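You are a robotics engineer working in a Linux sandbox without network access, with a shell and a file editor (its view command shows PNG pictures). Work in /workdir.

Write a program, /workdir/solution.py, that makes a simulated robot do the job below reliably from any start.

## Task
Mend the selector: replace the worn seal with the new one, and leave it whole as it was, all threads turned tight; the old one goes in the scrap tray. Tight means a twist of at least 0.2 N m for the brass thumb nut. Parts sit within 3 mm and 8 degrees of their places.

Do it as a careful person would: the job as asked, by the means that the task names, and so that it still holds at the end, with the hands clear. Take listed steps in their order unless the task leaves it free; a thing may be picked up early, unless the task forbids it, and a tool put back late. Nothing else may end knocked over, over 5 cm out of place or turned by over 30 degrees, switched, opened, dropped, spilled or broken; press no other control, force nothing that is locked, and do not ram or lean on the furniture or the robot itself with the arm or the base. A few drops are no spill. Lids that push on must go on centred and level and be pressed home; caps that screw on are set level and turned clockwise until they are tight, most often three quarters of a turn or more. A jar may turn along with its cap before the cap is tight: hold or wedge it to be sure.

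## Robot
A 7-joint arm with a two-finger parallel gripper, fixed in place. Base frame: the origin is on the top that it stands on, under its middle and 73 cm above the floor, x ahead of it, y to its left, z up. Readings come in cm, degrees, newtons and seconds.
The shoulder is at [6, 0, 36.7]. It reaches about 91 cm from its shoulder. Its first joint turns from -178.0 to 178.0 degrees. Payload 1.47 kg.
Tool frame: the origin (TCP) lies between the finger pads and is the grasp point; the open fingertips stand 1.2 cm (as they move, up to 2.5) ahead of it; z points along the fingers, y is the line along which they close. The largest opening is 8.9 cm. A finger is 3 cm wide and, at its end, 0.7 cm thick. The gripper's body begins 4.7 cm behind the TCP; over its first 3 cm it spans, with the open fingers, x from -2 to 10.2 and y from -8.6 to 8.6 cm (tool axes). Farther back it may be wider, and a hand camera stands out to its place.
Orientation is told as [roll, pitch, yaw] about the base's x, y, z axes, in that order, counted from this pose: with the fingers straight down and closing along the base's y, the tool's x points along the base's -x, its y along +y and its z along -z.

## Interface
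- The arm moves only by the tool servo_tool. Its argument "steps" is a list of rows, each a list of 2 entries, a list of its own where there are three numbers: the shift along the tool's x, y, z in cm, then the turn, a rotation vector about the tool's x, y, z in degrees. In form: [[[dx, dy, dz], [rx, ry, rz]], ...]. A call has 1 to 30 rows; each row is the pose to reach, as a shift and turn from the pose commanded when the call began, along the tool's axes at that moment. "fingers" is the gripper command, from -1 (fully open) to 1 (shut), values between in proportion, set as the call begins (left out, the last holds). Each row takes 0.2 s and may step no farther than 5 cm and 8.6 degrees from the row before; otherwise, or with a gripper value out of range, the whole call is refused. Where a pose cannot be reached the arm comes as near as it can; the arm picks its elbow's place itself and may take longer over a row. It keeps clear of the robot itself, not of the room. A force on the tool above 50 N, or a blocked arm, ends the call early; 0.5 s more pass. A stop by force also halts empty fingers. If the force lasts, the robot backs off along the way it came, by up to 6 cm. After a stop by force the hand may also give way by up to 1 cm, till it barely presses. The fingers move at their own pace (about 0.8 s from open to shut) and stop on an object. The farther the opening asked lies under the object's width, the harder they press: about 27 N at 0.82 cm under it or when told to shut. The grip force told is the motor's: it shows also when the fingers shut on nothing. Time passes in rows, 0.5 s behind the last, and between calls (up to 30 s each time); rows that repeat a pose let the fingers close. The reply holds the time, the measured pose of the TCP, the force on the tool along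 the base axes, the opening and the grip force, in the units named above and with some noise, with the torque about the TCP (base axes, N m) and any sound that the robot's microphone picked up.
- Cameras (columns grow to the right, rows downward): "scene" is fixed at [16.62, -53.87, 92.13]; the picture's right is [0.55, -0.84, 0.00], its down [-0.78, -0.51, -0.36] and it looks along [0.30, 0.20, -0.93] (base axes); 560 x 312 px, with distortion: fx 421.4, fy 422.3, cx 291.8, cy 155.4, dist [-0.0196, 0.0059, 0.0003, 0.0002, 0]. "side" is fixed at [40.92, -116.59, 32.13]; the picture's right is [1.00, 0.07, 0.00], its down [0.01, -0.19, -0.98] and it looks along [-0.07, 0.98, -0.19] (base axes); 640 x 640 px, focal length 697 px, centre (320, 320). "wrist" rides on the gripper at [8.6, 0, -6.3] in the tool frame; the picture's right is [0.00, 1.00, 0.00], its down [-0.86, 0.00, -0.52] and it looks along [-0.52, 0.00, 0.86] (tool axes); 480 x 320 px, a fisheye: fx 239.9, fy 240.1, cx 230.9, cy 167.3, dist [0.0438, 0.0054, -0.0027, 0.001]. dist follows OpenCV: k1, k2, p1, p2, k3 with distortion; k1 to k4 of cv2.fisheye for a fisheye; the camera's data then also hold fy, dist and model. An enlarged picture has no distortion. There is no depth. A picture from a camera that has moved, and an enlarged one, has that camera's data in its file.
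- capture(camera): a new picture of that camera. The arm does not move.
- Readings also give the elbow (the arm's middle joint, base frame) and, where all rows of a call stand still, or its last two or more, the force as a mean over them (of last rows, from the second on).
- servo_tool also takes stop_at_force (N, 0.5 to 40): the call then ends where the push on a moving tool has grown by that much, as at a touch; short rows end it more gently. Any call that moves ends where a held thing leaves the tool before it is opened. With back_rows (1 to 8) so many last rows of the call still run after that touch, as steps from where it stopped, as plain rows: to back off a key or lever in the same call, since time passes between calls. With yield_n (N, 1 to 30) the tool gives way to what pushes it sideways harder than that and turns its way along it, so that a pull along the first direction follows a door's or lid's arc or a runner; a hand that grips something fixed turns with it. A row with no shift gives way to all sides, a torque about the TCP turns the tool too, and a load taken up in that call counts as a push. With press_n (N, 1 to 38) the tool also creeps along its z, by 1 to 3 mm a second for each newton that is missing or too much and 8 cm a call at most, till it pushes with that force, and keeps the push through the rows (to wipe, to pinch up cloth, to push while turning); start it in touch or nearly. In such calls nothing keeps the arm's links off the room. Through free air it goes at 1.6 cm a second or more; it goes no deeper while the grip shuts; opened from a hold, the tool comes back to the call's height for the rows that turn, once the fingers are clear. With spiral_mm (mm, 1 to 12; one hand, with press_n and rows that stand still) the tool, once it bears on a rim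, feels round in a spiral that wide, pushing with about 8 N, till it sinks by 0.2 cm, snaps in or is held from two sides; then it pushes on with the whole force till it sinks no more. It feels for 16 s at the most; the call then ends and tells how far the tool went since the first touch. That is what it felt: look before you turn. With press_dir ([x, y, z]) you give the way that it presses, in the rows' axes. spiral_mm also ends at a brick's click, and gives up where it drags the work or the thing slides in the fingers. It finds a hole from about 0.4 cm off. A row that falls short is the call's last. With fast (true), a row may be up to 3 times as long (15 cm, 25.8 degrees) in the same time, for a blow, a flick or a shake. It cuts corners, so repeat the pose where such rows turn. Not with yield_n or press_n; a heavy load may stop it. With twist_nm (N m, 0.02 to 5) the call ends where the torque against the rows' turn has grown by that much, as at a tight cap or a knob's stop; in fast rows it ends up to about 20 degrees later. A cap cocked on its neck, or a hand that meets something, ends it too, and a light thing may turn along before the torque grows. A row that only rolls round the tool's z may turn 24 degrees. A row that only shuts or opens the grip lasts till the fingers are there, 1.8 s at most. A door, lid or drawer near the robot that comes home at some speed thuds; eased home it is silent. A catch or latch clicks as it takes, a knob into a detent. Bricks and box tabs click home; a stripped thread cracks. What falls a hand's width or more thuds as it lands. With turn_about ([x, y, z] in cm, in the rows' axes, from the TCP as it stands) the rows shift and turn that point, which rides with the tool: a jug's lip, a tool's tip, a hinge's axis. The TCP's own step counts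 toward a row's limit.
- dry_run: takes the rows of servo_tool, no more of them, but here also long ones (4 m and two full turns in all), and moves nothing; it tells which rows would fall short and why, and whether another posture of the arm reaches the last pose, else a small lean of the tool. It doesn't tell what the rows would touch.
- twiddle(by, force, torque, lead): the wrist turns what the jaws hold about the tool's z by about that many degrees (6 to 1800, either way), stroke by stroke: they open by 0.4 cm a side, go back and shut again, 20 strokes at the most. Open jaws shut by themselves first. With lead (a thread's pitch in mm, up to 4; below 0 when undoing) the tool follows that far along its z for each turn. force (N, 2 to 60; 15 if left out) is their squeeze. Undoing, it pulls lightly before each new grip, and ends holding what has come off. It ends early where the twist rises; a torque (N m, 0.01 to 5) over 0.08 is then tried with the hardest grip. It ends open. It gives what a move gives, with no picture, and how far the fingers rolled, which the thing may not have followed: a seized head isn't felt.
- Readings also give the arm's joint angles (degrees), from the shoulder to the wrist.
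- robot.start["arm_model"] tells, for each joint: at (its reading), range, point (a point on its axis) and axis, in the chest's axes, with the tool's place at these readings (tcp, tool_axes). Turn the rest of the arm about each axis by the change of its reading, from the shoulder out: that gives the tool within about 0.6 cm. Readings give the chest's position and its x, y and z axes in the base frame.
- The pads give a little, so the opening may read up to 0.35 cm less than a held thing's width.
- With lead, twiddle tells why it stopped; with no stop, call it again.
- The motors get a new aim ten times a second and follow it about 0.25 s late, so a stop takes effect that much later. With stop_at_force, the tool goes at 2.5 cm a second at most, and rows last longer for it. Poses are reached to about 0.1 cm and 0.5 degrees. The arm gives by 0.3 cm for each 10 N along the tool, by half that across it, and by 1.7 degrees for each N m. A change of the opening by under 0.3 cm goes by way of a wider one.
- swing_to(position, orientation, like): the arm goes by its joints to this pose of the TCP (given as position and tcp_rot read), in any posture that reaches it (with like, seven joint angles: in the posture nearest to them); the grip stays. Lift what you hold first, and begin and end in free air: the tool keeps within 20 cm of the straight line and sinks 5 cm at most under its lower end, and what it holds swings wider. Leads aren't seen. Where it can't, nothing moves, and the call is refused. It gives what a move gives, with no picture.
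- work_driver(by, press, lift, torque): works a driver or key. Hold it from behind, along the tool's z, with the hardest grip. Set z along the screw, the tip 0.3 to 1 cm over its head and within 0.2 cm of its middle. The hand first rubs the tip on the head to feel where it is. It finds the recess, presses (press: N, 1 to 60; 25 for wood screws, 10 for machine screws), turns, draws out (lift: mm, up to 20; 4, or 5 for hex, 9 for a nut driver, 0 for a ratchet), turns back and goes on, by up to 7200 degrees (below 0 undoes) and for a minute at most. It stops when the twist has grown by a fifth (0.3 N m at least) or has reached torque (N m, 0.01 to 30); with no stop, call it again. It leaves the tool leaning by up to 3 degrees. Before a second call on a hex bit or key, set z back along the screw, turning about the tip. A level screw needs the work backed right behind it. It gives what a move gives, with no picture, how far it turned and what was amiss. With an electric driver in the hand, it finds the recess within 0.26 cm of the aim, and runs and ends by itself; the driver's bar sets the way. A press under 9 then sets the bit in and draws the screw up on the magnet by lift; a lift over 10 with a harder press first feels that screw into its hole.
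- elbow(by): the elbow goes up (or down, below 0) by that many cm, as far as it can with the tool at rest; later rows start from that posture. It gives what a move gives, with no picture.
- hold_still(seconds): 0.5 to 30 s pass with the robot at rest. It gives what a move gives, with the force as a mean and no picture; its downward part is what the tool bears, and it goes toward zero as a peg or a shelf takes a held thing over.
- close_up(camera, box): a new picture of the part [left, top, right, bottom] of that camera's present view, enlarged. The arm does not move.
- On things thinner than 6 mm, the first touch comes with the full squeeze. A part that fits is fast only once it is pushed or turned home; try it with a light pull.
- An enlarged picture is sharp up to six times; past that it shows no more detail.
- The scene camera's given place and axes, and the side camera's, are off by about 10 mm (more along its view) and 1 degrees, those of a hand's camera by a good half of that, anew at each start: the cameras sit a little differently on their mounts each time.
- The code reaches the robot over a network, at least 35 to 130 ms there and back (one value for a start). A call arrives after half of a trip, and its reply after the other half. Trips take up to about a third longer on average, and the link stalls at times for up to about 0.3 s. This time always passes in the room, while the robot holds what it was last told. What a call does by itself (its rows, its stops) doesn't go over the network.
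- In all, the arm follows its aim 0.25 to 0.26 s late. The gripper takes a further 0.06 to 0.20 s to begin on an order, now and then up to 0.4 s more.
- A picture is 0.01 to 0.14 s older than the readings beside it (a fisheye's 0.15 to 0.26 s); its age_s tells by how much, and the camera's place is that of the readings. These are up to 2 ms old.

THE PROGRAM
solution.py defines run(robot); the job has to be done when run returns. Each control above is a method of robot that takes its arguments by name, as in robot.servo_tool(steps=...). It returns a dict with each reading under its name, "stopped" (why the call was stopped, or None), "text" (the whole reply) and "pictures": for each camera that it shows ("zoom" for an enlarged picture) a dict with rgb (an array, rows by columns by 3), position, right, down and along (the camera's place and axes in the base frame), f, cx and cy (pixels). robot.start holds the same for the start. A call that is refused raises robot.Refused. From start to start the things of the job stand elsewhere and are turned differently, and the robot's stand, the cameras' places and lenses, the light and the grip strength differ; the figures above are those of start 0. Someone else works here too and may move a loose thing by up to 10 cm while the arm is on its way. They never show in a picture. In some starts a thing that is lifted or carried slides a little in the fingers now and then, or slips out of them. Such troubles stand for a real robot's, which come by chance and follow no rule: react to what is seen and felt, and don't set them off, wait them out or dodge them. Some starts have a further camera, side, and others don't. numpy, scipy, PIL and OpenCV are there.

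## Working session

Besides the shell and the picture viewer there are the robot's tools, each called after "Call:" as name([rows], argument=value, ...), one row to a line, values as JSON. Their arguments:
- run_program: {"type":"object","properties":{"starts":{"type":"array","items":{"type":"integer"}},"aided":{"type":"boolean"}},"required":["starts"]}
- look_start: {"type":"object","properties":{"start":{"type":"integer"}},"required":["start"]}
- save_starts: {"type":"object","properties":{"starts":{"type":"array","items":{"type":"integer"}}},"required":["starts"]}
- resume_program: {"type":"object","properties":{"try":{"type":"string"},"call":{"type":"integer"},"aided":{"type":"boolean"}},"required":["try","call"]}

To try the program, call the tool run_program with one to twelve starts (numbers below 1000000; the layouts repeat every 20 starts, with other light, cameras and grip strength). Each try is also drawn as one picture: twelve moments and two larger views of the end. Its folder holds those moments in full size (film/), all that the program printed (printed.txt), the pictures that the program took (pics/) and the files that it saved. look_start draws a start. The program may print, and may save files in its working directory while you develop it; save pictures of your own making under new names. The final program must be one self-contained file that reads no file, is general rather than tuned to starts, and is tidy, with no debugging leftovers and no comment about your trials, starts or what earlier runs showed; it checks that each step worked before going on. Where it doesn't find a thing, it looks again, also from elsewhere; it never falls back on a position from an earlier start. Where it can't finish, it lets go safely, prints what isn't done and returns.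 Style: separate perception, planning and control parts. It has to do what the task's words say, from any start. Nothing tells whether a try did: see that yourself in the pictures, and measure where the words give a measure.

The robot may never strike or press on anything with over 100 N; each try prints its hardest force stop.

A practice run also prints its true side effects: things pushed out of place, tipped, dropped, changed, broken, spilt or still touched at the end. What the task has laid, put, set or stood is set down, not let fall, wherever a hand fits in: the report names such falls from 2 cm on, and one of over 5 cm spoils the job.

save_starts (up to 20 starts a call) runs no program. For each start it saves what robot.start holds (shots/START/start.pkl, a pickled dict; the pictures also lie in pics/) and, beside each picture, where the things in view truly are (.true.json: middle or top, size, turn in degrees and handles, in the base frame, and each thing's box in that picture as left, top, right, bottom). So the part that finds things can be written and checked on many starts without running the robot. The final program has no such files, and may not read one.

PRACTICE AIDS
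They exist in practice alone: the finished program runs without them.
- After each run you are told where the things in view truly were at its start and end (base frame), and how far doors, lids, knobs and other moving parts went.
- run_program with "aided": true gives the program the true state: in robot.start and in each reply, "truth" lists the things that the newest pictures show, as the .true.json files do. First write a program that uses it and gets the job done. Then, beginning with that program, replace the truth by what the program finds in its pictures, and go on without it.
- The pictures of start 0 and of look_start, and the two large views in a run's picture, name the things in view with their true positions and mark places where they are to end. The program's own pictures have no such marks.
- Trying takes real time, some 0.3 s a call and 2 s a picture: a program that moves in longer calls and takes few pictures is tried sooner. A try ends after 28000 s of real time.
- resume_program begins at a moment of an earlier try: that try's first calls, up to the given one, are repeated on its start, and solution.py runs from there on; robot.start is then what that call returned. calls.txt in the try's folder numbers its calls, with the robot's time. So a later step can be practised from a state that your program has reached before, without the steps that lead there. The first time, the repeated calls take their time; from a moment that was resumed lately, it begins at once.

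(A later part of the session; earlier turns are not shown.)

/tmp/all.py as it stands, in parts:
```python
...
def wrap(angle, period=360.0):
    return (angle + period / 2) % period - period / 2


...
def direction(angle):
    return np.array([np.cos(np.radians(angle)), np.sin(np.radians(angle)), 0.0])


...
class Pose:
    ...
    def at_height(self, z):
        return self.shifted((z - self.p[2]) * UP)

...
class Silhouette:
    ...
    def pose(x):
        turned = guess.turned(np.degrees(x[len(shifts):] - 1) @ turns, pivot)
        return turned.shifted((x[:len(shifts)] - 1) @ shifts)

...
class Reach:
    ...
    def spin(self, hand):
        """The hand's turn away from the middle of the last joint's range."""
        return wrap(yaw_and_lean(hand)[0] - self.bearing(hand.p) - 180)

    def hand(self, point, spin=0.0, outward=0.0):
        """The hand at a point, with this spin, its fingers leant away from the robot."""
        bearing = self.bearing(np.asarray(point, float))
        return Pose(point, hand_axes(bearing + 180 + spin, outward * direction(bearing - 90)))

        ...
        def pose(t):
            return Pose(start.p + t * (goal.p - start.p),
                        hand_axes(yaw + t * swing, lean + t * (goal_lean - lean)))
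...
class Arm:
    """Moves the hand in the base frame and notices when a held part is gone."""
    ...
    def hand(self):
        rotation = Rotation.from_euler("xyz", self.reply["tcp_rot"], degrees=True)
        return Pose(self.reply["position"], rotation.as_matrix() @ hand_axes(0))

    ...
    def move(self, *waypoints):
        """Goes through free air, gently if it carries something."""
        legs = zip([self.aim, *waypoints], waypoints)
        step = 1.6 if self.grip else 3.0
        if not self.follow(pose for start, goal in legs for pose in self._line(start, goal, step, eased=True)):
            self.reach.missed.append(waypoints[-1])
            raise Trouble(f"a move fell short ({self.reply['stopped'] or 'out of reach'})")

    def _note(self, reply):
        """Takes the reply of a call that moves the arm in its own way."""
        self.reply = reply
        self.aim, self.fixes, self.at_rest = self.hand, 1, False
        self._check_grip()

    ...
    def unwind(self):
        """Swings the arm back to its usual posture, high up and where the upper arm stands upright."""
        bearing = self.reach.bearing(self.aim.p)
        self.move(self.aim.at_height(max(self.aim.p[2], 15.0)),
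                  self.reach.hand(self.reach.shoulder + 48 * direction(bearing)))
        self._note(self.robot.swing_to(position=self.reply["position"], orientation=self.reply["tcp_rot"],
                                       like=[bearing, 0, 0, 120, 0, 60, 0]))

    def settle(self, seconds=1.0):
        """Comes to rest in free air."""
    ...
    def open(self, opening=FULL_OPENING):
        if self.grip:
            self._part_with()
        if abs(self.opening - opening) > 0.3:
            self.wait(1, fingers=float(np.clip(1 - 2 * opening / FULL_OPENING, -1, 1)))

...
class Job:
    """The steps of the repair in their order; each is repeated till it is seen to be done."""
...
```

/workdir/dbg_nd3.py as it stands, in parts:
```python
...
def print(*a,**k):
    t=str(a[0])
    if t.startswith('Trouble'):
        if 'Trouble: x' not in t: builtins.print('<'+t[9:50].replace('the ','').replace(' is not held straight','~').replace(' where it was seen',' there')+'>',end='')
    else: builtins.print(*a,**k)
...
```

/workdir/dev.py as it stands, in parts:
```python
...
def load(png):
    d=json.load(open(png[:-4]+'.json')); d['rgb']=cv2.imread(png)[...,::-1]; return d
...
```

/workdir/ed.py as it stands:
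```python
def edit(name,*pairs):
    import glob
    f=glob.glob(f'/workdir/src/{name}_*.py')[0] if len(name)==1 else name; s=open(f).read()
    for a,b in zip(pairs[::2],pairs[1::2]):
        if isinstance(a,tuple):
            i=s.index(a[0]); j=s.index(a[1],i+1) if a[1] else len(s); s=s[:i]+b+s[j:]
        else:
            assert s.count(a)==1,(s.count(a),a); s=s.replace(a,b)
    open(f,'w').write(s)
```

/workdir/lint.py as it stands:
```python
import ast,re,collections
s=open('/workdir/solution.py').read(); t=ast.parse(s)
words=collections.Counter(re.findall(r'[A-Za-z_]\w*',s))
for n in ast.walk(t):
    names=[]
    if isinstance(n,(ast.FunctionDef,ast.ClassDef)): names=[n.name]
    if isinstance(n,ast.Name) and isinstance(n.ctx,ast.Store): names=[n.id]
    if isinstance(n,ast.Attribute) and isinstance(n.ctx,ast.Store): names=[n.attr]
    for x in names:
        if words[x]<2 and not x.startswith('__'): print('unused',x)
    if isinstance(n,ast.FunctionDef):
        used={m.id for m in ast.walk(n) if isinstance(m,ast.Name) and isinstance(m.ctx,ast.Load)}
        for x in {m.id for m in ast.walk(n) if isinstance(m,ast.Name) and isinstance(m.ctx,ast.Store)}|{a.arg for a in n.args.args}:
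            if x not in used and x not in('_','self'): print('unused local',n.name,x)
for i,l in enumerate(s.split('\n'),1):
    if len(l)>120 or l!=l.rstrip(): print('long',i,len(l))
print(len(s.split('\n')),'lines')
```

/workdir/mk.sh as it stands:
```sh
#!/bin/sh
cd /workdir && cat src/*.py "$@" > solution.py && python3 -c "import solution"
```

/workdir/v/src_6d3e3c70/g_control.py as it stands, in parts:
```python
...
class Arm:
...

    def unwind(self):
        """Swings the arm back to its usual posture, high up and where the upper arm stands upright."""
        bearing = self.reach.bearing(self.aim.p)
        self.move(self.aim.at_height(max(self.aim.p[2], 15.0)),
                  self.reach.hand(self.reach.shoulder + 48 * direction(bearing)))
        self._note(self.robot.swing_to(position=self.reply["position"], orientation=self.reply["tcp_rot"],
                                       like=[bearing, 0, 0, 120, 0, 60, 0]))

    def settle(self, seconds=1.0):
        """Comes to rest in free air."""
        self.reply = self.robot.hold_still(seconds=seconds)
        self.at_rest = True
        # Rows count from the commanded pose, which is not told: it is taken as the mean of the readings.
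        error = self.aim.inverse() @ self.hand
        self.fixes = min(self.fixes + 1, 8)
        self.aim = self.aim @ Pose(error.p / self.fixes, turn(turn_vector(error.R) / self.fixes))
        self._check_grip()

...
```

```bash
cd /workdir && python3 - <<'E'
from ed import edit
edit('g',('    def unwind(self):','    def settle('),'''    def unwind(self):
        """Swings the arm back to its usual posture, high up and from where the upper arm stands upright."""
        bearing = self.reach.bearing(self.aim.p)
        upright, beyond = (self.reach.shoulder + distance * direction(bearing) for distance in (48, 54))
        self.move(self.aim.at_height(max(self.aim.p[2], 15.0)), self.reach.hand(upright))
        self._note(self.robot.swing_to(position=beyond.tolist(), orientation=self.reply["tcp_rot"],
                                       like=[bearing, 10, 0, 100, 0, 70, 0]))

''')
E
./mk.sh && python3 lint.py
```

```text
unused run
1898 lines
```

Call:
save_starts(starts=[300,301,302,303,304,305,306,307,308,309,310,311,312,313,314,315,316,317,318,319])

```text
shots/300: start.pkl, pics/000_scene.true.json, pics/000_wrist.true.json, pics/000_side.true.json
shots/301: start.pkl, pics/000_scene.true.json, pics/000_wrist.true.json, pics/000_side.true.json
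shots/302: start.pkl, pics/000_scene.true.json, pics/000_wrist.true.json, pics/000_side.true.json
shots/303: start.pkl, pics/000_scene.true.json, pics/000_wrist.true.json, pics/000_side.true.json
shots/304: start.pkl, pics/000_scene.true.json, pics/000_wrist.true.json, pics/000_side.true.json
shots/305: start.pkl, pics/000_scene.true.json, pics/000_wrist.true.json, pics/000_side.true.json
shots/306: start.pkl, pics/000_scene.true.json, pics/000_wrist.true.json, pics/000_side.true.json
shots/307: start.pkl, pics/000_scene.true.json, pics/000_wrist.true.json, pics/000_side.true.json
shots/308: start.pkl, pics/000_scene.true.json, pics/000_wrist.true.json, pics/000_side.true.json
shots/309: start.pkl, pics/000_scene.true.json, pics/000_wrist.true.json, pics/000_side.true.json
shots/310: start.pkl, pics/000_scene.true.json, pics/000_wrist.true.json, pics/000_side.true.json
shots/311: start.pkl, pics/000_scene.true.json, pics/000_wrist.true.json, pics/000_side.true.json
shots/312: start.pkl, pics/000_scene.true.json, pics/000_wrist.true.json, pics/000_side.true.json
shots/313: start.pkl, pics/000_scene.true.json, pics/000_wrist.true.json, pics/000_side.true.json
shots/314: start.pkl, pics/000_scene.true.json, pics/000_wrist.true.json, pics/000_side.true.json
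shots/315: start.pkl, pics/000_scene.true.json, pics/000_wrist.true.json, pics/000_side.true.json
shots/316: start.pkl, pics/000_scene.true.json, pics/000_wrist.true.json, pics/000_side.true.json
shots/317: start.pkl, pics/000_scene.true.json, pics/000_wrist.true.json, pics/000_side.true.json
shots/318: start.pkl, pics/000_scene.true.json, pics/000_wrist.true.json, pics/000_side.true.json
shots/319: start.pkl, pics/000_scene.true.json, pics/000_wrist.true.json, pics/000_side.true.json
```

Call:
save_starts(starts=[320,321,322,323,324,325,326,327,328,329,330,331,332,333,334,335,336,337,338,339])

```text
shots/320: start.pkl, pics/000_scene.true.json, pics/000_wrist.true.json, pics/000_side.true.json
shots/321: start.pkl, pics/000_scene.true.json, pics/000_wrist.true.json, pics/000_side.true.json
shots/322: start.pkl, pics/000_scene.true.json, pics/000_wrist.true.json, pics/000_side.true.json
shots/323: start.pkl, pics/000_scene.true.json, pics/000_wrist.true.json, pics/000_side.true.json
shots/324: start.pkl, pics/000_scene.true.json, pics/000_wrist.true.json, pics/000_side.true.json
shots/325: start.pkl, pics/000_scene.true.json, pics/000_wrist.true.json, pics/000_side.true.json
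shots/326: start.pkl, pics/000_scene.true.json, pics/000_wrist.true.json, pics/000_side.true.json
shots/327: start.pkl, pics/000_scene.true.json, pics/000_wrist.true.json, pics/000_side.true.json
shots/328: start.pkl, pics/000_scene.true.json, pics/000_wrist.true.json, pics/000_side.true.json
shots/329: start.pkl, pics/000_scene.true.json, pics/000_wrist.true.json, pics/000_side.true.json
shots/330: start.pkl, pics/000_scene.true.json, pics/000_wrist.true.json, pics/000_side.true.json
shots/331: start.pkl, pics/000_scene.true.json, pics/000_wrist.true.json, pics/000_side.true.json
shots/332: start.pkl, pics/000_scene.true.json, pics/000_wrist.true.json, pics/000_side.true.json
shots/333: start.pkl, pics/000_scene.true.json, pics/000_wrist.true.json, pics/000_side.true.json
shots/334: start.pkl, pics/000_scene.true.json, pics/000_wrist.true.json, pics/000_side.true.json
shots/335: start.pkl, pics/000_scene.true.json, pics/000_wrist.true.json, pics/000_side.true.json
shots/336: start.pkl, pics/000_scene.true.json, pics/000_wrist.true.json, pics/000_side.true.json
shots/337: start.pkl, pics/000_scene.true.json, pics/000_wrist.true.json, pics/000_side.true.json
shots/338: start.pkl, pics/000_scene.true.json, pics/000_wrist.true.json, pics/000_side.true.json
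shots/339: start.pkl, pics/000_scene.true.json, pics/000_wrist.true.json, pics/000_side.true.json
```

Call:
save_starts(starts=[340,341,342,343,344,345,346,347,348,349,350,351,352,353,354,355,356,357,358,359])

```text
shots/340: start.pkl, pics/000_scene.true.json, pics/000_wrist.true.json, pics/000_side.true.json
shots/341: start.pkl, pics/000_scene.true.json, pics/000_wrist.true.json, pics/000_side.true.json
shots/342: start.pkl, pics/000_scene.true.json, pics/000_wrist.true.json, pics/000_side.true.json
shots/343: start.pkl, pics/000_scene.true.json, pics/000_wrist.true.json, pics/000_side.true.json
shots/344: start.pkl, pics/000_scene.true.json, pics/000_wrist.true.json, pics/000_side.true.json
shots/345: start.pkl, pics/000_scene.true.json, pics/000_wrist.true.json, pics/000_side.true.json
shots/346: start.pkl, pics/000_scene.true.json, pics/000_wrist.true.json, pics/000_side.true.json
shots/347: start.pkl, pics/000_scene.true.json, pics/000_wrist.true.json, pics/000_side.true.json
shots/348: start.pkl, pics/000_scene.true.json, pics/000_wrist.true.json, pics/000_side.true.json
shots/349: start.pkl, pics/000_scene.true.json, pics/000_wrist.true.json, pics/000_side.true.json
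shots/350: start.pkl, pics/000_scene.true.json, pics/000_wrist.true.json, pics/000_side.true.json
shots/351: start.pkl, pics/000_scene.true.json, pics/000_wrist.true.json, pics/000_side.true.json
shots/352: start.pkl, pics/000_scene.true.json, pics/000_wrist.true.json, pics/000_side.true.json
shots/353: start.pkl, pics/000_scene.true.json, pics/000_wrist.true.json, pics/000_side.true.json
shots/354: start.pkl, pics/000_scene.true.json, pics/000_wrist.true.json, pics/000_side.true.json
shots/355: start.pkl, pics/000_scene.true.json, pics/000_wrist.true.json, pics/000_side.true.json
shots/356: start.pkl, pics/000_scene.true.json, pics/000_wrist.true.json, pics/000_side.true.json
shots/357: start.pkl, pics/000_scene.true.json, pics/000_wrist.true.json, pics/000_side.true.json
shots/358: start.pkl, pics/000_scene.true.json, pics/000_wrist.true.json, pics/000_side.true.json
shots/359: start.pkl, pics/000_scene.true.json, pics/000_wrist.true.json, pics/000_side.true.json
```

```bash
cd /workdir && python3 -c "
import pickle,numpy as np
for s in range(300,360):
    st=pickle.load(open(f'shots/{s}/start.pkl','rb')); j=np.round(st['joint angles']).astype(int); p=np.round(st['position'])
    if abs(j[2])>80 or abs(j[6])>160 or np.hypot(p[0]-6,p[1])<32 or abs(j[0])>125: print(s,p,j)
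"
cat > dbg_t.py <<'E'

_steps=Job.steps
def _st(s):
    def rep():
        r=s.arm.reply; print([round(x) for x in r['joint angles']], s.world.valve.p.round(2), s.new.pose.p.round(2))
    return _steps(s)[:2]+[('r',rep)]
Job.steps=_st
_un=Arm.unwind
def _u(s):
    a=[round(x) for x in s.reply['joint angles']]; _un(s); print('unwind',a,[round(x) for x in s.reply['joint angles']])
Arm.unwind=_u
E
./mk.sh dbg_t.py
```

```text
308 [-27. -40.  36.] [-127    8   -3  102    0   70   50]
333 [47. -0. 30.] [ -93   45  107  128  -45   74 -144]
```

Call:
run_program(starts=[113,333,9,308])

```text
start 113: the program ran to its end; ended at 70 s after 47 calls; force stops 0; side effects: none; picture: runs/074_start113/film.png
truly, at the start (base frame, cm): new seal middle [42.5, -39.5, 0.6], turned 74.0 degrees; stator head middle [44.9, -28.6, 8.0], turned -45.0 degrees; brass thumb nut middle [40.8, -24.5, 8.1], turned -45.0 degrees; brass thumb nut middle [49.0, -32.7, 8.1], turned -45.0 degrees; worn seal middle [44.9, -28.6, 5.9], turned -45.0 degrees; scrap tray top [53.8, -42.4, 0.4], turned 40.0 degrees; leaflet middle [71.0, -10.9, 13.3], turned -25.0 degrees; reagent tube middle [24.4, 23.0, 3.2], turned -45.0 degrees; reagent tube middle [21.6, 20.2, 3.2], turned -45.0 degrees; pipette tip middle [18.7, 17.3, 3.0], turned -45.0 degrees; filter cartridge middle [27.2, 25.8, 3.5], turned -45.0 degrees; filter cartridge middle [30.1, 28.6, 3.5], turned -45.0 degrees; pipette tip middle [15.9, 14.5, 3.0], turned -45.0 degrees
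truly, at the end (base frame, cm): new seal middle [42.5, -39.5, 0.6], turned 74.0 degrees; stator head middle [44.9, -28.6, 8.0], turned -45.0 degrees; brass thumb nut middle [40.8, -24.5, 8.1], turned -45.0 degrees; brass thumb nut middle [49.0, -32.7, 8.1], turned -45.0 degrees; worn seal middle [44.9, -28.6, 5.9], turned -45.0 degrees; scrap tray top [53.8, -42.4, 0.4], turned 40.0 degrees; scrap tray middle [53.8, -42.4, 1.4], turned 40.0 degrees; leaflet middle [71.0, -10.9, 13.3], turned -25.0 degrees
unwind [141, 15, -144, 131, 10, 62, 171] [0, 12, -1, 95, 1, 73, 0]
[-23, 34, -22, 103, 17, 47, -11] [ 44.9  -28.64   0.  ] [ 42.47 -39.54   0.1 ]

start 333: the program ran to its end; ended at 88 s after 54 calls; force stops 0; side effects: none; picture: runs/074_start333/film.png
truly, at the start (base frame, cm): new seal middle [42.5, -39.5, 0.6], turned 74.0 degrees; stator head middle [44.9, -28.6, 8.0], turned -45.0 degrees; brass thumb nut middle [40.8, -24.5, 8.1], turned -45.0 degrees; brass thumb nut middle [49.0, -32.7, 8.1], turned -45.0 degrees; scrap tray top [53.8, -42.4, 0.4], turned 40.0 degrees; leaflet middle [71.0, -10.9, 13.3], turned -25.0 degrees; reagent tube middle [24.4, 23.0, 3.2], turned -45.0 degrees; reagent tube middle [21.6, 20.2, 3.2], turned -45.0 degrees; filter cartridge middle [27.2, 25.8, 3.5], turned -45.0 degrees; pipette tip middle [18.7, 17.3, 3.0], turned -45.0 degrees; filter cartridge middle [30.1, 28.6, 3.5], turned -45.0 degrees; pipette tip middle [15.9, 14.5, 3.0], turned -45.0 degrees
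truly, at the end (base frame, cm): new seal middle [42.5, -39.5, 0.6], turned 74.0 degrees; stator head middle [44.9, -28.6, 8.0], turned -45.0 degrees; brass thumb nut middle [40.8, -24.5, 8.1], turned -45.0 degrees; brass thumb nut middle [49.0, -32.7, 8.1], turned -45.0 degrees; scrap tray top [53.8, -42.4, 0.4], turned 40.0 degrees; scrap tray middle [53.8, -42.4, 1.4], turned 40.0 degrees; leaflet middle [71.0, -10.9, 13.3], turned -25.0 degrees
Trouble: a move fell short (out of reach).
unwind [-136, 15, 140, 124, -10, 68, 94] [-1, 12, 1, 95, 0, 73, 0]
[-31, 32, -12, 104, 9, 45, -6] [ 44.89 -28.64   0.  ] [ 4.247e+01 -3.950e+01  1.000e-02]

start 9: the program ran to its end; ended at 99 s after 59 calls; force stops 0; side effects: none; picture: runs/074_start9/film.png
truly, at the start (base frame, cm): new seal middle [35.2, -48.0, 0.6], turned 88.0 degrees; stator head middle [41.4, -32.2, 8.0], turned -45.0 degrees; brass thumb nut middle [37.3, -28.1, 8.1], turned -45.0 degrees; brass thumb nut middle [45.5, -36.3, 8.1], turned -45.0 degrees; worn seal middle [41.4, -32.2, 5.9], turned -45.0 degrees; scrap tray top [61.1, -46.9, 0.4], turned -47.0 degrees; leaflet middle [63.7, -18.0, 13.3], turned -29.0 degrees; filter cartridge middle [23.7, 22.3, 3.5], turned -45.0 degrees; filter cartridge middle [26.5, 25.1, 3.5], turned -45.0 degrees; reagent tube middle [20.9, 19.4, 3.2], turned -45.0 degrees; reagent tube middle [18.0, 16.6, 3.2], turned -45.0 degrees; pipette tip middle [15.2, 13.8, 3.0], turned -45.0 degrees
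truly, at the end (base frame, cm): new seal middle [35.2, -48.0, 0.6], turned 88.0 degrees; stator head middle [41.4, -32.2, 8.0], turned -45.0 degrees; brass thumb nut middle [37.3, -28.1, 8.1], turned -45.0 degrees; brass thumb nut middle [45.5, -36.3, 8.1], turned -45.0 degrees; worn seal middle [41.4, -32.2, 5.9], turned -45.0 degrees; scrap tray top [61.1, -46.9, 0.4], turned -47.0 degrees; scrap tray middle [61.1, -46.9, 1.4], turned -47.0 degrees; leaflet middle [63.7, -18.0, 13.3], turned -29.0 degrees
unwind [-142, 11, 144, 128, -7, 62, -174] [0, 12, 0, 95, 0, 73, 0]
[-39, 36, -1, 110, 3, 13, -2] [ 41.36 -32.18   0.  ] [ 3.518e+01 -4.795e+01  2.000e-02]

start 308: the program ran to its end; ended at 62 s after 43 calls; force stops 0; side effects: none; picture: runs/074_start308/film.png
truly, at the start (base frame, cm): new seal middle [4.4, -42.4, 0.6], turned -92.0 degrees; stator head middle [11.5, -42.0, 8.0], turned -90.0 degrees; brass thumb nut middle [11.5, -36.2, 8.1], turned -90.0 degrees; brass thumb nut middle [11.5, -47.8, 8.1], turned -90.0 degrees; worn seal middle [11.5, -42.0, 5.9], turned -90.0 degrees; scrap tray top [2.4, -60.9, 0.4], turned -87.0 degrees
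truly, at the end (base frame, cm): new seal middle [4.4, -42.4, 0.6], turned -92.0 degrees; stator head middle [11.5, -42.0, 8.0], turned -90.0 degrees; brass thumb nut middle [11.5, -36.2, 8.1], turned -90.0 degrees; brass thumb nut middle [11.5, -47.8, 8.1], turned -90.0 degrees; worn seal middle [11.5, -42.0, 5.9], turned -90.0 degrees; scrap tray top [2.4, -60.9, 0.4], turned -87.0 degrees; scrap tray middle [2.4, -60.9, 1.4], turned -87.0 degrees; leaflet middle [43.4, -48.5, 13.3], turned -103.0 degrees
[-89, 24, -5, 116, 3, 40, -2] [ 11.53 -42.01   0.  ] [  4.36 -42.41   0.12]
```

```bash
cd /workdir && python3 - <<'E'
from ed import edit
edit('g','''        self.move(self.aim.at_height(max(self.aim.p[2], 15.0)), self.reach.hand(upright))
''','''        self.move(self.aim.at_height(max(self.aim.p[2], 15.0)))
        self.move(self.reach.hand(upright))
''')
E
./mk.sh dbg_t.py
```

```text
(no output)
```

Call:
run_program(starts=[333])

```text
start 333: the program ran to its end; ended at 85 s after 54 calls; force stops 0; side effects: none; picture: runs/075_start333/film.png
truly, at the start (base frame, cm): new seal middle [42.5, -39.5, 0.6], turned 74.0 degrees; stator head middle [44.9, -28.6, 8.0], turned -45.0 degrees; brass thumb nut middle [40.8, -24.5, 8.1], turned -45.0 degrees; brass thumb nut middle [49.0, -32.7, 8.1], turned -45.0 degrees; scrap tray top [53.8, -42.4, 0.4], turned 40.0 degrees; leaflet middle [71.0, -10.9, 13.3], turned -25.0 degrees; reagent tube middle [24.4, 23.0, 3.2], turned -45.0 degrees; reagent tube middle [21.6, 20.2, 3.2], turned -45.0 degrees; filter cartridge middle [27.2, 25.8, 3.5], turned -45.0 degrees; pipette tip middle [18.7, 17.3, 3.0], turned -45.0 degrees; filter cartridge middle [30.1, 28.6, 3.5], turned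 -45.0 degrees; pipette tip middle [15.9, 14.5, 3.0], turned -45.0 degrees
truly, at the end (base frame, cm): new seal middle [42.5, -39.5, 0.6], turned 74.0 degrees; stator head middle [44.9, -28.6, 8.0], turned -45.0 degrees; brass thumb nut middle [40.8, -24.5, 8.1], turned -45.0 degrees; brass thumb nut middle [49.0, -32.7, 8.1], turned -45.0 degrees; scrap tray top [53.8, -42.4, 0.4], turned 40.0 degrees; scrap tray middle [53.8, -42.4, 1.4], turned 40.0 degrees; leaflet middle [71.0, -10.9, 13.3], turned -25.0 degrees
Trouble: a move fell short (out of reach).
unwind [-136, 15, 140, 124, -10, 68, 94] [0, 13, 0, 95, 0, 73, 0]
[-22, 33, -23, 104, 17, 46, -11] [ 44.9  -28.64   0.  ] [ 4.250e+01 -3.947e+01  3.000e-02]
```

```bash
cd /workdir && cat >> dbg_t.py <<'E'
_cg=Arm._check_grip; _N=[0]
def _c(s):
    _N[0]+=1
    if _N[0]<12: print(s.reply['position'],s.reply['tcp_rot'],[round(x) for x in s.reply['joint angles']],[l for l in s.reply['text'].split('\n') if 'reach' in l])
    _cg(s)
Arm._check_grip=_c
Job.steps=lambda s:_steps(s)[:1]
E
./mk.sh dbg_t.py
```

```text
(no output)
```

Call:
run_program(starts=[333])

```text
start 333: the program ran to its end; ended at 75 s after 43 calls; force stops 0; side effects: none; picture: runs/076_start333/film.png
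truly, at the start (base frame, cm): new seal middle [42.5, -39.5, 0.6], turned 74.0 degrees; stator head middle [44.9, -28.6, 8.0], turned -45.0 degrees; brass thumb nut middle [40.8, -24.5, 8.1], turned -45.0 degrees; brass thumb nut middle [49.0, -32.7, 8.1], turned -45.0 degrees; scrap tray top [53.8, -42.4, 0.4], turned 40.0 degrees; leaflet middle [71.0, -10.9, 13.3], turned -25.0 degrees; reagent tube middle [24.4, 23.0, 3.2], turned -45.0 degrees; reagent tube middle [21.6, 20.2, 3.2], turned -45.0 degrees; filter cartridge middle [27.2, 25.8, 3.5], turned -45.0 degrees; pipette tip middle [18.7, 17.3, 3.0], turned -45.0 degrees; filter cartridge middle [30.1, 28.6, 3.5], turned -45.0 degrees; pipette tip middle [15.9, 14.5, 3.0], turned -45.0 degrees
truly, at the end (base frame, cm): new seal middle [42.5, -39.5, 0.6], turned 74.0 degrees; stator head middle [44.9, -28.6, 8.0], turned -45.0 degrees; brass thumb nut middle [40.8, -24.5, 8.1], turned -45.0 degrees; brass thumb nut middle [49.0, -32.7, 8.1], turned -45.0 degrees; worn seal middle [44.9, -28.6, 5.9], turned -45.0 degrees; scrap tray top [53.8, -42.4, 0.4], turned 40.0 degrees; scrap tray middle [53.8, -42.4, 1.4], turned 40.0 degrees; leaflet middle [71.0, -10.9, 13.3], turned -25.0 degrees
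[47.42, -0.05, 32.05] [0.0, -0.1, -0.1] [-94, 45, 110, 126, -43, 78, -145] []
[47.39, -0.02, 32.04] [0.0, 0.0, 0.0] [-141, 13, 143, 129, -9, 62, -173] ['out of reach, approached as far as the arm can: row 1']
[47.47, -0.17, 31.99] [-0.2, -0.1, -172.2] [-141, 12, 143, 129, -8, 62, -1] []
[47.48, -0.14, 32.0] [0.1, 0.0, 15.5] [-144, 12, 145, 129, -8, 62, 171] []
[47.39, -0.03, 31.94] [0.1, -0.1, 4.9] [-175, 10, 175, 129, -1, 61, 176] ['out of reach, approached as far as the arm can: row 3 (row 3: joint 1, 3, 7 at its end (1 is at the shoulder); short by 0.1 cm and 5.0 degrees)']
Trouble: a move fell short (out of reach).
[47.48, 0.01, 35.56] [0.7, 0.0, 4.9] [-173, 12, 173, 124, -1, 67, 176] []
[47.41, -0.04, 35.49] [0.0, -0.2, 95.2] [-136, 15, 140, 124, -10, 68, 94] []
[47.39, -0.03, 35.46] [0.0, -0.2, 95.1] [-136, 15, 140, 124, -10, 68, 94] []
[54.18, 0.01, 36.68] [-0.4, -0.3, -179.7] [-125, -2, 124, 109, 2, 70, -2] []
[59.98, -0.09, 36.69] [-0.2, -0.3, -179.7] [-1, 13, 1, 95, 0, 73, 0] []
unwind [-136, 15, 140, 124, -10, 68, 94] [-1, 13, 1, 95, 0, 73, 0]
[59.98, -0.07, 36.69] [-0.2, -0.3, -179.7] [-1, 12, 1, 95, 0, 73, 0] []
```

```bash
cd /workdir && cat mk.sh && grep -n "def unwind" -A32 src/g_control.py && grep -n "def between" -A28 src/e_*.py && grep -n "def _line" -A22 src/g_control.py
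```

```text
#!/bin/sh
cd /workdir && cat src/*.py "$@" > solution.py && python3 -c "import solution"
109:    def unwind(self):
110-        """Swings the arm back to its usual posture, high up and from where the upper arm stands upright."""
111-        bearing = self.reach.bearing(self.aim.p)
112-        upright, beyond = (self.reach.shoulder + distance * direction(bearing) for distance in (48, 54))
113-        self.move(self.aim.at_height(max(self.aim.p[2], 15.0)))
114-        self.move(self.reach.hand(upright))
115-        self._note(self.robot.swing_to(position=beyond.tolist(), orientation=self.reply["tcp_rot"],
116-                                       like=[bearing, 10, 0, 100, 0, 70, 0]))
117-
118-    def settle(self, seconds=1.0):
119-        """Comes to rest in free air."""
120-        self.reply = self.robot.hold_still(seconds=seconds)
121-        self.at_rest = True
122-        # Rows count from the commanded pose, which is not told: it is taken as the mean of the readings.
123-        error = self.aim.inverse() @ self.hand
124-        self.fixes = min(self.fixes + 1, 8)
125-        self.aim = self.aim @ Pose(error.p / self.fixes, turn(turn_vector(error.R) / self.fixes))
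126-        self._check_grip()
127-
128-    def feel(self, goal, force=3.0, step=0.15):
129-        """Goes straight toward goal till it meets this force; tells whether it did."""
130-        return not self.follow(self._line(self.aim, goal, step), stop_at_force=force)
131-
132-    def wait(self, rows=3, **options):
133-        return self._servo(np.zeros((rows, 2, 3)), **options)
134-
135-    def open(self, opening=FULL_OPENING):
136-        if self.grip:
137-            self._part_with()
138-        if abs(self.opening - opening) > 0.3:
139-            self.wait(1, fingers=float(np.clip(1 - 2 * opening / FULL_OPENING, -1, 1)))
140-
141-    def shut_on(self, part):
92:    def between(self, start, goal, last_joint=0.0):
93-        """The way from start to goal as a function on 0..1, and the angle that it turns by."""
94-        (yaw, lean), (_, goal_lean) = yaw_and_lean(start), yaw_and_lean(goal)
95-        spin = wrap(self.spin(start) + last_joint) - last_joint
96-        swing = self.spin(goal) - spin + wrap(self.bearing(goal.p) - self.bearing(start.p))
97-
98-        def pose(t):
99-            return Pose(start.p + t * (goal.p - start.p),
100-                        hand_axes(yaw + t * swing, lean + t * (goal_lean - lean)))
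101-        return pose, abs(swing) + np.linalg.norm(goal_lean - lean)
102-
103-
69:    def _line(self, start, goal, step, eased=False):
70-        way, angle = self.reach.between(start, goal, self.reply["joint angles"][6] if start is self.aim else 0)
71-        rows = max(np.linalg.norm(goal.p - start.p) / step, angle / 8)
72-        speeds = np.ones(int(rows) + 1)
73-        if eased and rows > 0.3:
74-            speeds = np.convolve(speeds, np.ones(3))
75-        return [way(t) for t in np.cumsum(speeds) / speeds.sum()]
76-
77-    def move(self, *waypoints):
78-        """Goes through free air, gently if it carries something."""
79-        legs = zip([self.aim, *waypoints], waypoints)
80-        step = 1.6 if self.grip else 3.0
81-        if not self.follow(pose for start, goal in legs for pose in self._line(start, goal, step, eased=True)):
82-            self.reach.missed.append(waypoints[-1])
83-            raise Trouble(f"a move fell short ({self.reply['stopped'] or 'out of reach'})")
84-
85-    def _note(self, reply):
86-        """Takes the reply of a call that moves the arm in its own way."""
87-        self.reply = reply
88-        self.aim, self.fixes, self.at_rest = self.hand, 1, False
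89-        self._check_grip()
90-
91-    def raise_elbow(self):
```

```bash
cd /workdir && sed -n 1,103p src/e_*.py && sed -n 1,135p src/g_control.py && cat dbg_t.py
```

```text
# ============================================================================
# Planning
# ============================================================================

FULL_OPENING, HALF_FINGER = 8.9, 1.5
CAMERA_PLACE = (8.6, 0.0, -6.3)
TIP_CLEARANCE = 0.25
JAW_PLAY, RELEASE_PLAY = 1.3, 0.8    # how much wider than a part the fingers open to take and to leave it
MAX_SPIN, MAX_LEAN = 150.0, 55.0


def hand_axes(yaw, lean=(0, 0, 0)):
    """Tool axes for fingers down and turned by yaw, then leant by a rotation vector."""
    return turn(lean) @ turn(yaw * UP) @ np.diag([-1.0, 1.0, -1.0])


def yaw_and_lean(hand):
    lean = turn_between(-UP, hand.axis)
    return heading(-turn(-lean) @ hand.R[:, 0]), lean


def fingertip(opening):
    """How far the fingertips stand ahead of the TCP."""
    return float(np.interp(opening, [0, 1.2, 2.5, 3.2, 4, 5, 6, 7.5, 8.9],
                           [2.44, 2.56, 2.54, 2.52, 2.44, 2.30, 2.13, 1.75, 1.24]))


def hand_points(opening):
    """Points on the outside of the fingers, the gripper, its camera and the wrist, in the tool frame."""
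    tip, across = fingertip(opening), np.linspace(-HALF_FINGER, HALF_FINGER, 5)

    def sides(*outward):
        return [side * (opening / 2 + y) for y in outward for side in (-1, 1)]

    swing = np.degrees(np.arccos((opening / 2 - 0.9) / 5.5)) - 50
    link = np.linspace((0, 3.9, 4.8), (0, 5.5, 1.6), 5) @ turn([-swing, 0, 0]) + (1.0, 3.5, -9.1)
    return np.vstack([
        *(link * (x, y, 1) for x in (-1, 1) for y in (-1, 1)),
        lattice(across, sides(0, 0.9), tip - np.arange(5)),
        lattice((-0.8, 0, 0.8), sides(1.6), tip - np.arange(1, 5)),
        lattice((-1, 1), sides(2.3), [tip - 5]),
        lattice((-2, 0, 2), range(-4, 5, 2), [-4.7]),
        lattice((-3.7, 3.7), range(-5, 6, 2), [-7.5]),
        lattice((4, 5.5, 7, 8.5, 10, 11.5), np.linspace(-3, 3, 5), [-5.5]),
        lattice((-6, -4.8), np.linspace(-3, 3, 5), [-7.5, -11.5]),
        ring(6.0, [-12, -18, -24], 12)])


class Reach:
    """What the arm can reach, from the lengths in its model and the poses that it fell short of."""
    FOLDED = 21.0           # the wrist comes no nearer to the first joint's axis

    def __init__(self, start):
        model = start["arm_model"]
        points, tcp = np.array(model["point"], float), np.array(model["tcp"], float)
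        tool_z = np.array(model["axis"][6], float)
        self.shoulder = np.array(start["chest position"]) + points[1] @ np.array(start["chest axes"])
        self.length = np.linalg.norm(points[3] - points[1]) + np.linalg.norm(points[5] - points[3])
        self.wrist_behind = abs(np.dot(tcp - points[5], tool_z))
        self.wrist_aside = np.linalg.norm(np.cross(tcp - points[5], tool_z))
        self.missed = []

    def bearing(self, point):
        return heading(point - self.shoulder)

    def spin(self, hand):
        """The hand's turn away from the middle of the last joint's range."""
        return wrap(yaw_and_lean(hand)[0] - self.bearing(hand.p) - 180)

    def hand(self, point, spin=0.0, outward=0.0):
        """The hand at a point, with this spin, its fingers leant away from the robot."""
        bearing = self.bearing(np.asarray(point, float))
        return Pose(point, hand_axes(bearing + 180 + spin, outward * direction(bearing - 90)))

    def slack(self, hand):
        """How much farther the arm could stretch with the hand there."""
        flange = hand.p - self.wrist_behind * hand.axis - self.shoulder
        along = np.dot(flange, hand.axis)
        across = np.linalg.norm(flange - along * hand.axis) - self.wrist_aside
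        return self.length - np.hypot(along, across)

    def elbow_room(self, hand):
        """How much farther the arm could fold with the hand there."""
        return flat_distance(hand.p - self.wrist_behind * hand.axis, self.shoulder) - self.FOLDED

    def allows(self, hand):
        spin = self.spin(hand)
        missed = any(np.linalg.norm(hand.p - pose.p) < 4 and abs(spin - self.spin(pose)) < 25
                     for pose in self.missed)
        return self.slack(hand) > 0.8 and self.elbow_room(hand) > 0 and abs(spin) <= MAX_SPIN and not missed

    def between(self, start, goal, last_joint=0.0):
        """The way from start to goal as a function on 0..1, and the angle that it turns by."""
        (yaw, lean), (_, goal_lean) = yaw_and_lean(start), yaw_and_lean(goal)
        spin = wrap(self.spin(start) + last_joint) - last_joint
        swing = self.spin(goal) - spin + wrap(self.bearing(goal.p) - self.bearing(start.p))

        def pose(t):
            return Pose(start.p + t * (goal.p - start.p),
                        hand_axes(yaw + t * swing, lean + t * (goal_lean - lean)))
        return pose, abs(swing) + np.linalg.norm(goal_lean - lean)


# ============================================================================
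# Control
# ============================================================================

class Arm:
    """Moves the hand in the base frame and notices when a held part is gone."""

    def __init__(self, robot, reach):
        self.robot, self.reach = robot, reach
        self.reply = robot.start
        self.aim, self.fixes = self.hand, 1
        self.grip = None
        self.at_rest = True

    @property
    def hand(self):
        rotation = Rotation.from_euler("xyz", self.reply["tcp_rot"], degrees=True)
        return Pose(self.reply["position"], rotation.as_matrix() @ hand_axes(0))

    @property
    def opening(self):
        return self.reply["finger_gap"]

    @property
    def squeezing(self):
        return self.reply["gripper_force"] > 5

    @property
    def force(self):
        return np.array(self.reply.get("mean force", self.reply["wrist_force"]), float)

    def _check_grip(self):
        if self.grip and self.opening < self.grip.opening - 0.6:
            raise Trouble(f"the {self._part_with(fell=True).name} slipped out of the fingers")

    def _part_with(self, fell=False):
        grip, self.grip = self.grip, None
        grip.part.pose, grip.part.fell = self.hand @ grip.pose, fell
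        return grip.part

    def _servo(self, rows, **options):
        """Runs rows; tells whether all of them were reached."""
        self.reply = self.robot.servo_tool(steps=np.asarray(rows, float).tolist(), **options)
        self.at_rest = False
        goal = self.aim @ Pose(rows[-1][0], turn(rows[-1][1]))
        whole = not self.reply["stopped"] and "out of reach" not in self.reply["text"]
        if whole and "press_n" not in options:
            self.aim = goal
        elif "stop_at_force" in options and "on the row's line" in self.reply["text"]:
            way = unit(goal.p - self.aim.p)
            self.aim = self.aim.shifted(way * np.dot(self.hand.p - self.aim.p, way))
        else:
            self.aim, self.fixes = self.hand, 1
        self._check_grip()
        return whole

    def follow(self, poses, **options):
        """Goes through poses that are a row apart; tells whether it got to the last."""
        poses = list(poses)
        while poses:
            rows = []
            while poses and len(rows) < 30 and (not rows or np.linalg.norm(rows[-1][1]) < 165):
                step = self.aim.inverse() @ poses.pop(0)
                rows.append([step.p, turn_vector(step.R)])
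            if not self._servo(rows, **options):
                return False
        return True

    def _line(self, start, goal, step, eased=False):
        way, angle = self.reach.between(start, goal, self.reply["joint angles"][6] if start is self.aim else 0)
        rows = max(np.linalg.norm(goal.p - start.p) / step, angle / 8)
        speeds = np.ones(int(rows) + 1)
        if eased and rows > 0.3:
            speeds = np.convolve(speeds, np.ones(3))
        return [way(t) for t in np.cumsum(speeds) / speeds.sum()]

    def move(self, *waypoints):
        """Goes through free air, gently if it carries something."""
        legs = zip([self.aim, *waypoints], waypoints)
        step = 1.6 if self.grip else 3.0
        if not self.follow(pose for start, goal in legs for pose in self._line(start, goal, step, eased=True)):
            self.reach.missed.append(waypoints[-1])
            raise Trouble(f"a move fell short ({self.reply['stopped'] or 'out of reach'})")

    def _note(self, reply):
        """Takes the reply of a call that moves the arm in its own way."""
        self.reply = reply
        self.aim, self.fixes, self.at_rest = self.hand, 1, False
        self._check_grip()

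    def raise_elbow(self):
        """Brings the elbow up again if it has drifted aside."""
        aside = direction(self.reach.bearing(self.aim.p) + 90)
        if abs(np.dot(self.reply["elbow"] - self.reach.shoulder, aside)) > 13:
            self._note(self.robot.elbow(by=30))

    def free_wrist(self):
        """Rolls back if the last joint is at its end."""
        last_joint = self.reply["joint angles"][6]
        if abs(last_joint) > 168:
            self.screw(-np.copysign(90, last_joint), pitch=0, step=8)

    @property
    def wound_up(self):
        """Whether the upper arm or the forearm has rolled so far round that a joint may come to its end."""
        upper_arm, forearm = self.reply["joint angles"][2:5:2]
        return abs(upper_arm) > 85 or abs(forearm) > 100

    def unwind(self):
        """Swings the arm back to its usual posture, high up and from where the upper arm stands upright."""
        bearing = self.reach.bearing(self.aim.p)
        upright, beyond = (self.reach.shoulder + distance * direction(bearing) for distance in (48, 54))
        self.move(self.aim.at_height(max(self.aim.p[2], 15.0)))
        self.move(self.reach.hand(upright))
        self._note(self.robot.swing_to(position=beyond.tolist(), orientation=self.reply["tcp_rot"],
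                                       like=[bearing, 10, 0, 100, 0, 70, 0]))

    def settle(self, seconds=1.0):
        """Comes to rest in free air."""
        self.reply = self.robot.hold_still(seconds=seconds)
        self.at_rest = True
        # Rows count from the commanded pose, which is not told: it is taken as the mean of the readings.
        error = self.aim.inverse() @ self.hand
        self.fixes = min(self.fixes + 1, 8)
        self.aim = self.aim @ Pose(error.p / self.fixes, turn(turn_vector(error.R) / self.fixes))
        self._check_grip()

    def feel(self, goal, force=3.0, step=0.15):
        """Goes straight toward goal till it meets this force; tells whether it did."""
        return not self.follow(self._line(self.aim, goal, step), stop_at_force=force)

    def wait(self, rows=3, **options):
        return self._servo(np.zeros((rows, 2, 3)), **options)

    def open(self, opening=FULL_OPENING):

_steps=Job.steps
def _st(s):
    def rep():
        r=s.arm.reply; print([round(x) for x in r['joint angles']], s.world.valve.p.round(2), s.new.pose.p.round(2))
    return _steps(s)[:2]+[('r',rep)]
Job.steps=_st
_un=Arm.unwind
def _u(s):
    a=[round(x) for x in s.reply['joint angles']]; _un(s); print('unwind',a,[round(x) for x in s.reply['joint angles']])
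Arm.unwind=_u
_cg=Arm._check_grip; _N=[0]
def _c(s):
    _N[0]+=1
    if _N[0]<12: print(s.reply['position'],s.reply['tcp_rot'],[round(x) for x in s.reply['joint angles']],[l for l in s.reply['text'].split('\n') if 'reach' in l])
    _cg(s)
Arm._check_grip=_c
Job.steps=lambda s:_steps(s)[:1]
```

```bash
cd /workdir && grep -n "unwind\|free_wrist\|wound_up" -B6 -A6 src/h_job.py | head -120; ls runs | tail -3; cat runs/076*/printed.txt | head -30
```

```text
11-    def __init__(self, arm, eyes, reach):
12-        self.arm, self.eyes, self.reach = arm, eyes, reach
13-        self.world = self.planner = None
14-
15-    def _mend_posture(self):
16-        self.arm.raise_elbow()
17:        if self.arm.wound_up and not self.arm.grip:
18:            self.arm.unwind()
19-
20-    def travel(self, goal, descend=True):
21-        """Takes the hand to a goal, or only to a safe height over it."""
22-        self._mend_posture()
23-        waypoints = self.planner.route(self.arm.aim, goal, self.arm.opening, self.arm.grip)
24-        self.arm.move(*(waypoints if descend else waypoints[:-1]))
--
475-                print(f"Trouble: {error}.")
476-                trouble = error
477-        raise Trouble(f"{self.TRIES} tries failed")
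478-
479-    def recover(self, trouble, part):
480-        self.back_off()
481:        self.arm.free_wrist()
482-        self.arm.raise_elbow()
483-        if isinstance(trouble, BadGrip) and self.arm.grip:
484-            self.handler.park()
485:        if self.arm.wound_up:
486:            self.arm.unwind()
487-        if isinstance(trouble, Blocked):
488-            self.scout.glance_round(part)
489-
490-    def back_off(self):
491-        """Raises the hand a little, having let go of what it grips but does not carry."""
492-        if self.arm.squeezing and not self.arm.grip:
074_start9
075_start333
076_start333
[47.42, -0.05, 32.05] [0.0, -0.1, -0.1] [-94, 45, 110, 126, -43, 78, -145] []
[47.39, -0.02, 32.04] [0.0, 0.0, 0.0] [-141, 13, 143, 129, -9, 62, -173] ['out of reach, approached as far as the arm can: row 1']
[47.47, -0.17, 31.99] [-0.2, -0.1, -172.2] [-141, 12, 143, 129, -8, 62, -1] []
[47.48, -0.14, 32.0] [0.1, 0.0, 15.5] [-144, 12, 145, 129, -8, 62, 171] []
[47.39, -0.03, 31.94] [0.1, -0.1, 4.9] [-175, 10, 175, 129, -1, 61, 176] ['out of reach, approached as far as the arm can: row 3 (row 3: joint 1, 3, 7 at its end (1 is at the shoulder); short by 0.1 cm and 5.0 degrees)']
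Trouble: a move fell short (out of reach).
[47.48, 0.01, 35.56] [0.7, 0.0, 4.9] [-173, 12, 173, 124, -1, 67, 176] []
[47.41, -0.04, 35.49] [0.0, -0.2, 95.2] [-136, 15, 140, 124, -10, 68, 94] []
[47.39, -0.03, 35.46] [0.0, -0.2, 95.1] [-136, 15, 140, 124, -10, 68, 94] []
[54.18, 0.01, 36.68] [-0.4, -0.3, -179.7] [-125, -2, 124, 109, 2, 70, -2] []
[59.98, -0.09, 36.69] [-0.2, -0.3, -179.7] [-1, 13, 1, 95, 0, 73, 0] []
unwind [-136, 15, 140, 124, -10, 68, 94] [-1, 13, 1, 95, 0, 73, 0]
[59.98, -0.07, 36.69] [-0.2, -0.3, -179.7] [-1, 12, 1, 95, 0, 73, 0] []
```

```bash
cd /workdir && python3 - <<'E'
from ed import edit
edit('e','''        spin = wrap(self.spin(start) + last_joint) - last_joint
        swing = self.spin(goal) - spin + wrap(self.bearing(goal.p) - self.bearing(start.p))
''','''        roll = self.spin(goal) - (wrap(self.spin(start) + last_joint) - last_joint)
        if abs(wrap(roll)) < 10:    # no full turn for a hand that is turned the right way already
            roll = wrap(roll)
        swing = roll + wrap(self.bearing(goal.p) - self.bearing(start.p))
''')
E
./mk.sh dbg_t.py
```

```text
(no output)
```

Call:
run_program(starts=[333])

```text
start 333: the program ran to its end; ended at 61 s after 37 calls; force stops 0; side effects: none; picture: runs/077_start333/film.png
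truly, at the start (base frame, cm): new seal middle [42.5, -39.5, 0.6], turned 74.0 degrees; stator head middle [44.9, -28.6, 8.0], turned -45.0 degrees; brass thumb nut middle [40.8, -24.5, 8.1], turned -45.0 degrees; brass thumb nut middle [49.0, -32.7, 8.1], turned -45.0 degrees; scrap tray top [53.8, -42.4, 0.4], turned 40.0 degrees; leaflet middle [71.0, -10.9, 13.3], turned -25.0 degrees; reagent tube middle [24.4, 23.0, 3.2], turned -45.0 degrees; reagent tube middle [21.6, 20.2, 3.2], turned -45.0 degrees; filter cartridge middle [27.2, 25.8, 3.5], turned -45.0 degrees; pipette tip middle [18.7, 17.3, 3.0], turned -45.0 degrees; filter cartridge middle [30.1, 28.6, 3.5], turned -45.0 degrees; pipette tip middle [15.9, 14.5, 3.0], turned -45.0 degrees
truly, at the end (base frame, cm): new seal middle [42.5, -39.5, 0.6], turned 74.0 degrees; stator head middle [44.9, -28.6, 8.0], turned -45.0 degrees; brass thumb nut middle [40.8, -24.5, 8.1], turned -45.0 degrees; brass thumb nut middle [49.0, -32.7, 8.1], turned -45.0 degrees; scrap tray top [53.8, -42.4, 0.4], turned 40.0 degrees; scrap tray middle [53.8, -42.4, 1.4], turned 40.0 degrees; leaflet middle [71.0, -10.9, 13.3], turned -25.0 degrees
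[47.42, -0.05, 32.05] [0.0, -0.1, -0.1] [-94, 45, 110, 126, -43, 78, -145] []
[47.39, -0.02, 32.04] [0.0, 0.0, 0.0] [-141, 13, 143, 129, -9, 62, -173] ['out of reach, approached as far as the arm can: row 1']
[47.4, -0.03, 32.09] [0.0, 0.0, -0.1] [-141, 13, 143, 129, -9, 62, -173] []
[53.71, -0.14, 36.37] [-0.1, -0.2, -172.5] [-132, 0, 131, 110, 0, 69, -8] []
[53.95, -0.13, 36.65] [-0.1, -0.1, -179.9] [-131, -1, 130, 110, 1, 70, -1] []
[59.98, -0.03, 36.7] [-0.4, -0.1, -180.0] [0, 12, 0, 95, 0, 73, 0] []
unwind [-141, 13, 143, 129, -9, 62, -173] [0, 12, 0, 95, 0, 73, 0]
[44.35, -31.12, 32.22] [-0.1, -0.4, -98.7] [-25, 5, -15, 112, 1, 63, -121] []
[44.36, -31.08, 32.22] [-0.1, -0.4, -98.7] [-25, 5, -15, 112, 1, 63, -121] []
[44.42, -30.9, 32.04] [0.1, 0.2, 141.0] [-20, 5, -19, 112, 2, 63, -1] []
[44.4, -30.93, 32.08] [0.1, 0.2, 141.1] [-20, 5, -19, 112, 2, 63, -1] []
[44.41, -31.09, 32.01] [0.1, 0.2, 20.9] [-15, 6, -24, 112, 2, 63, 118] []
```

```bash
cd /workdir && ./mk.sh && python3 lint.py; tail -30 solution.py; wc -l solution.py; md5sum solution.py
```

```text
unused run
1901 lines
        def attempt():
            for index in (1, 0):
                if proofs[index] < 2:
                    proofs[index] += self.handler.tighten(self.nuts[index], self.world.studs[index])
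            return min(proofs) == 2

        self.persist(None, attempt)

    def withdraw(self):
        """Sets down what is still held and takes the hand clear."""
        try:
            if self.arm.grip:
                self.handler.park()
        except Trouble:
            if self.arm.grip:
                self.arm.feel(self.arm.aim.at_height(2.0))
        self.arm.open(self.arm.opening + JAW_PLAY)
        self.arm.feel(self.arm.aim.at_height(max(self.arm.aim.p[2], 20.0)), force=10.0, step=0.5)


def run(robot):
    job = Job(robot)
    steps = job.steps()
    try:
        while steps:
            steps[0][1]()
            steps.pop(0)
    except (Trouble, robot.Refused) as trouble:
        print(f"Stopped: {trouble}. Not done: {'; '.join(name for name, _ in steps)}.")
    job.withdraw()
1900 solution.py
bddc03aca89aa903487498b5ac4d80a9  solution.py
```

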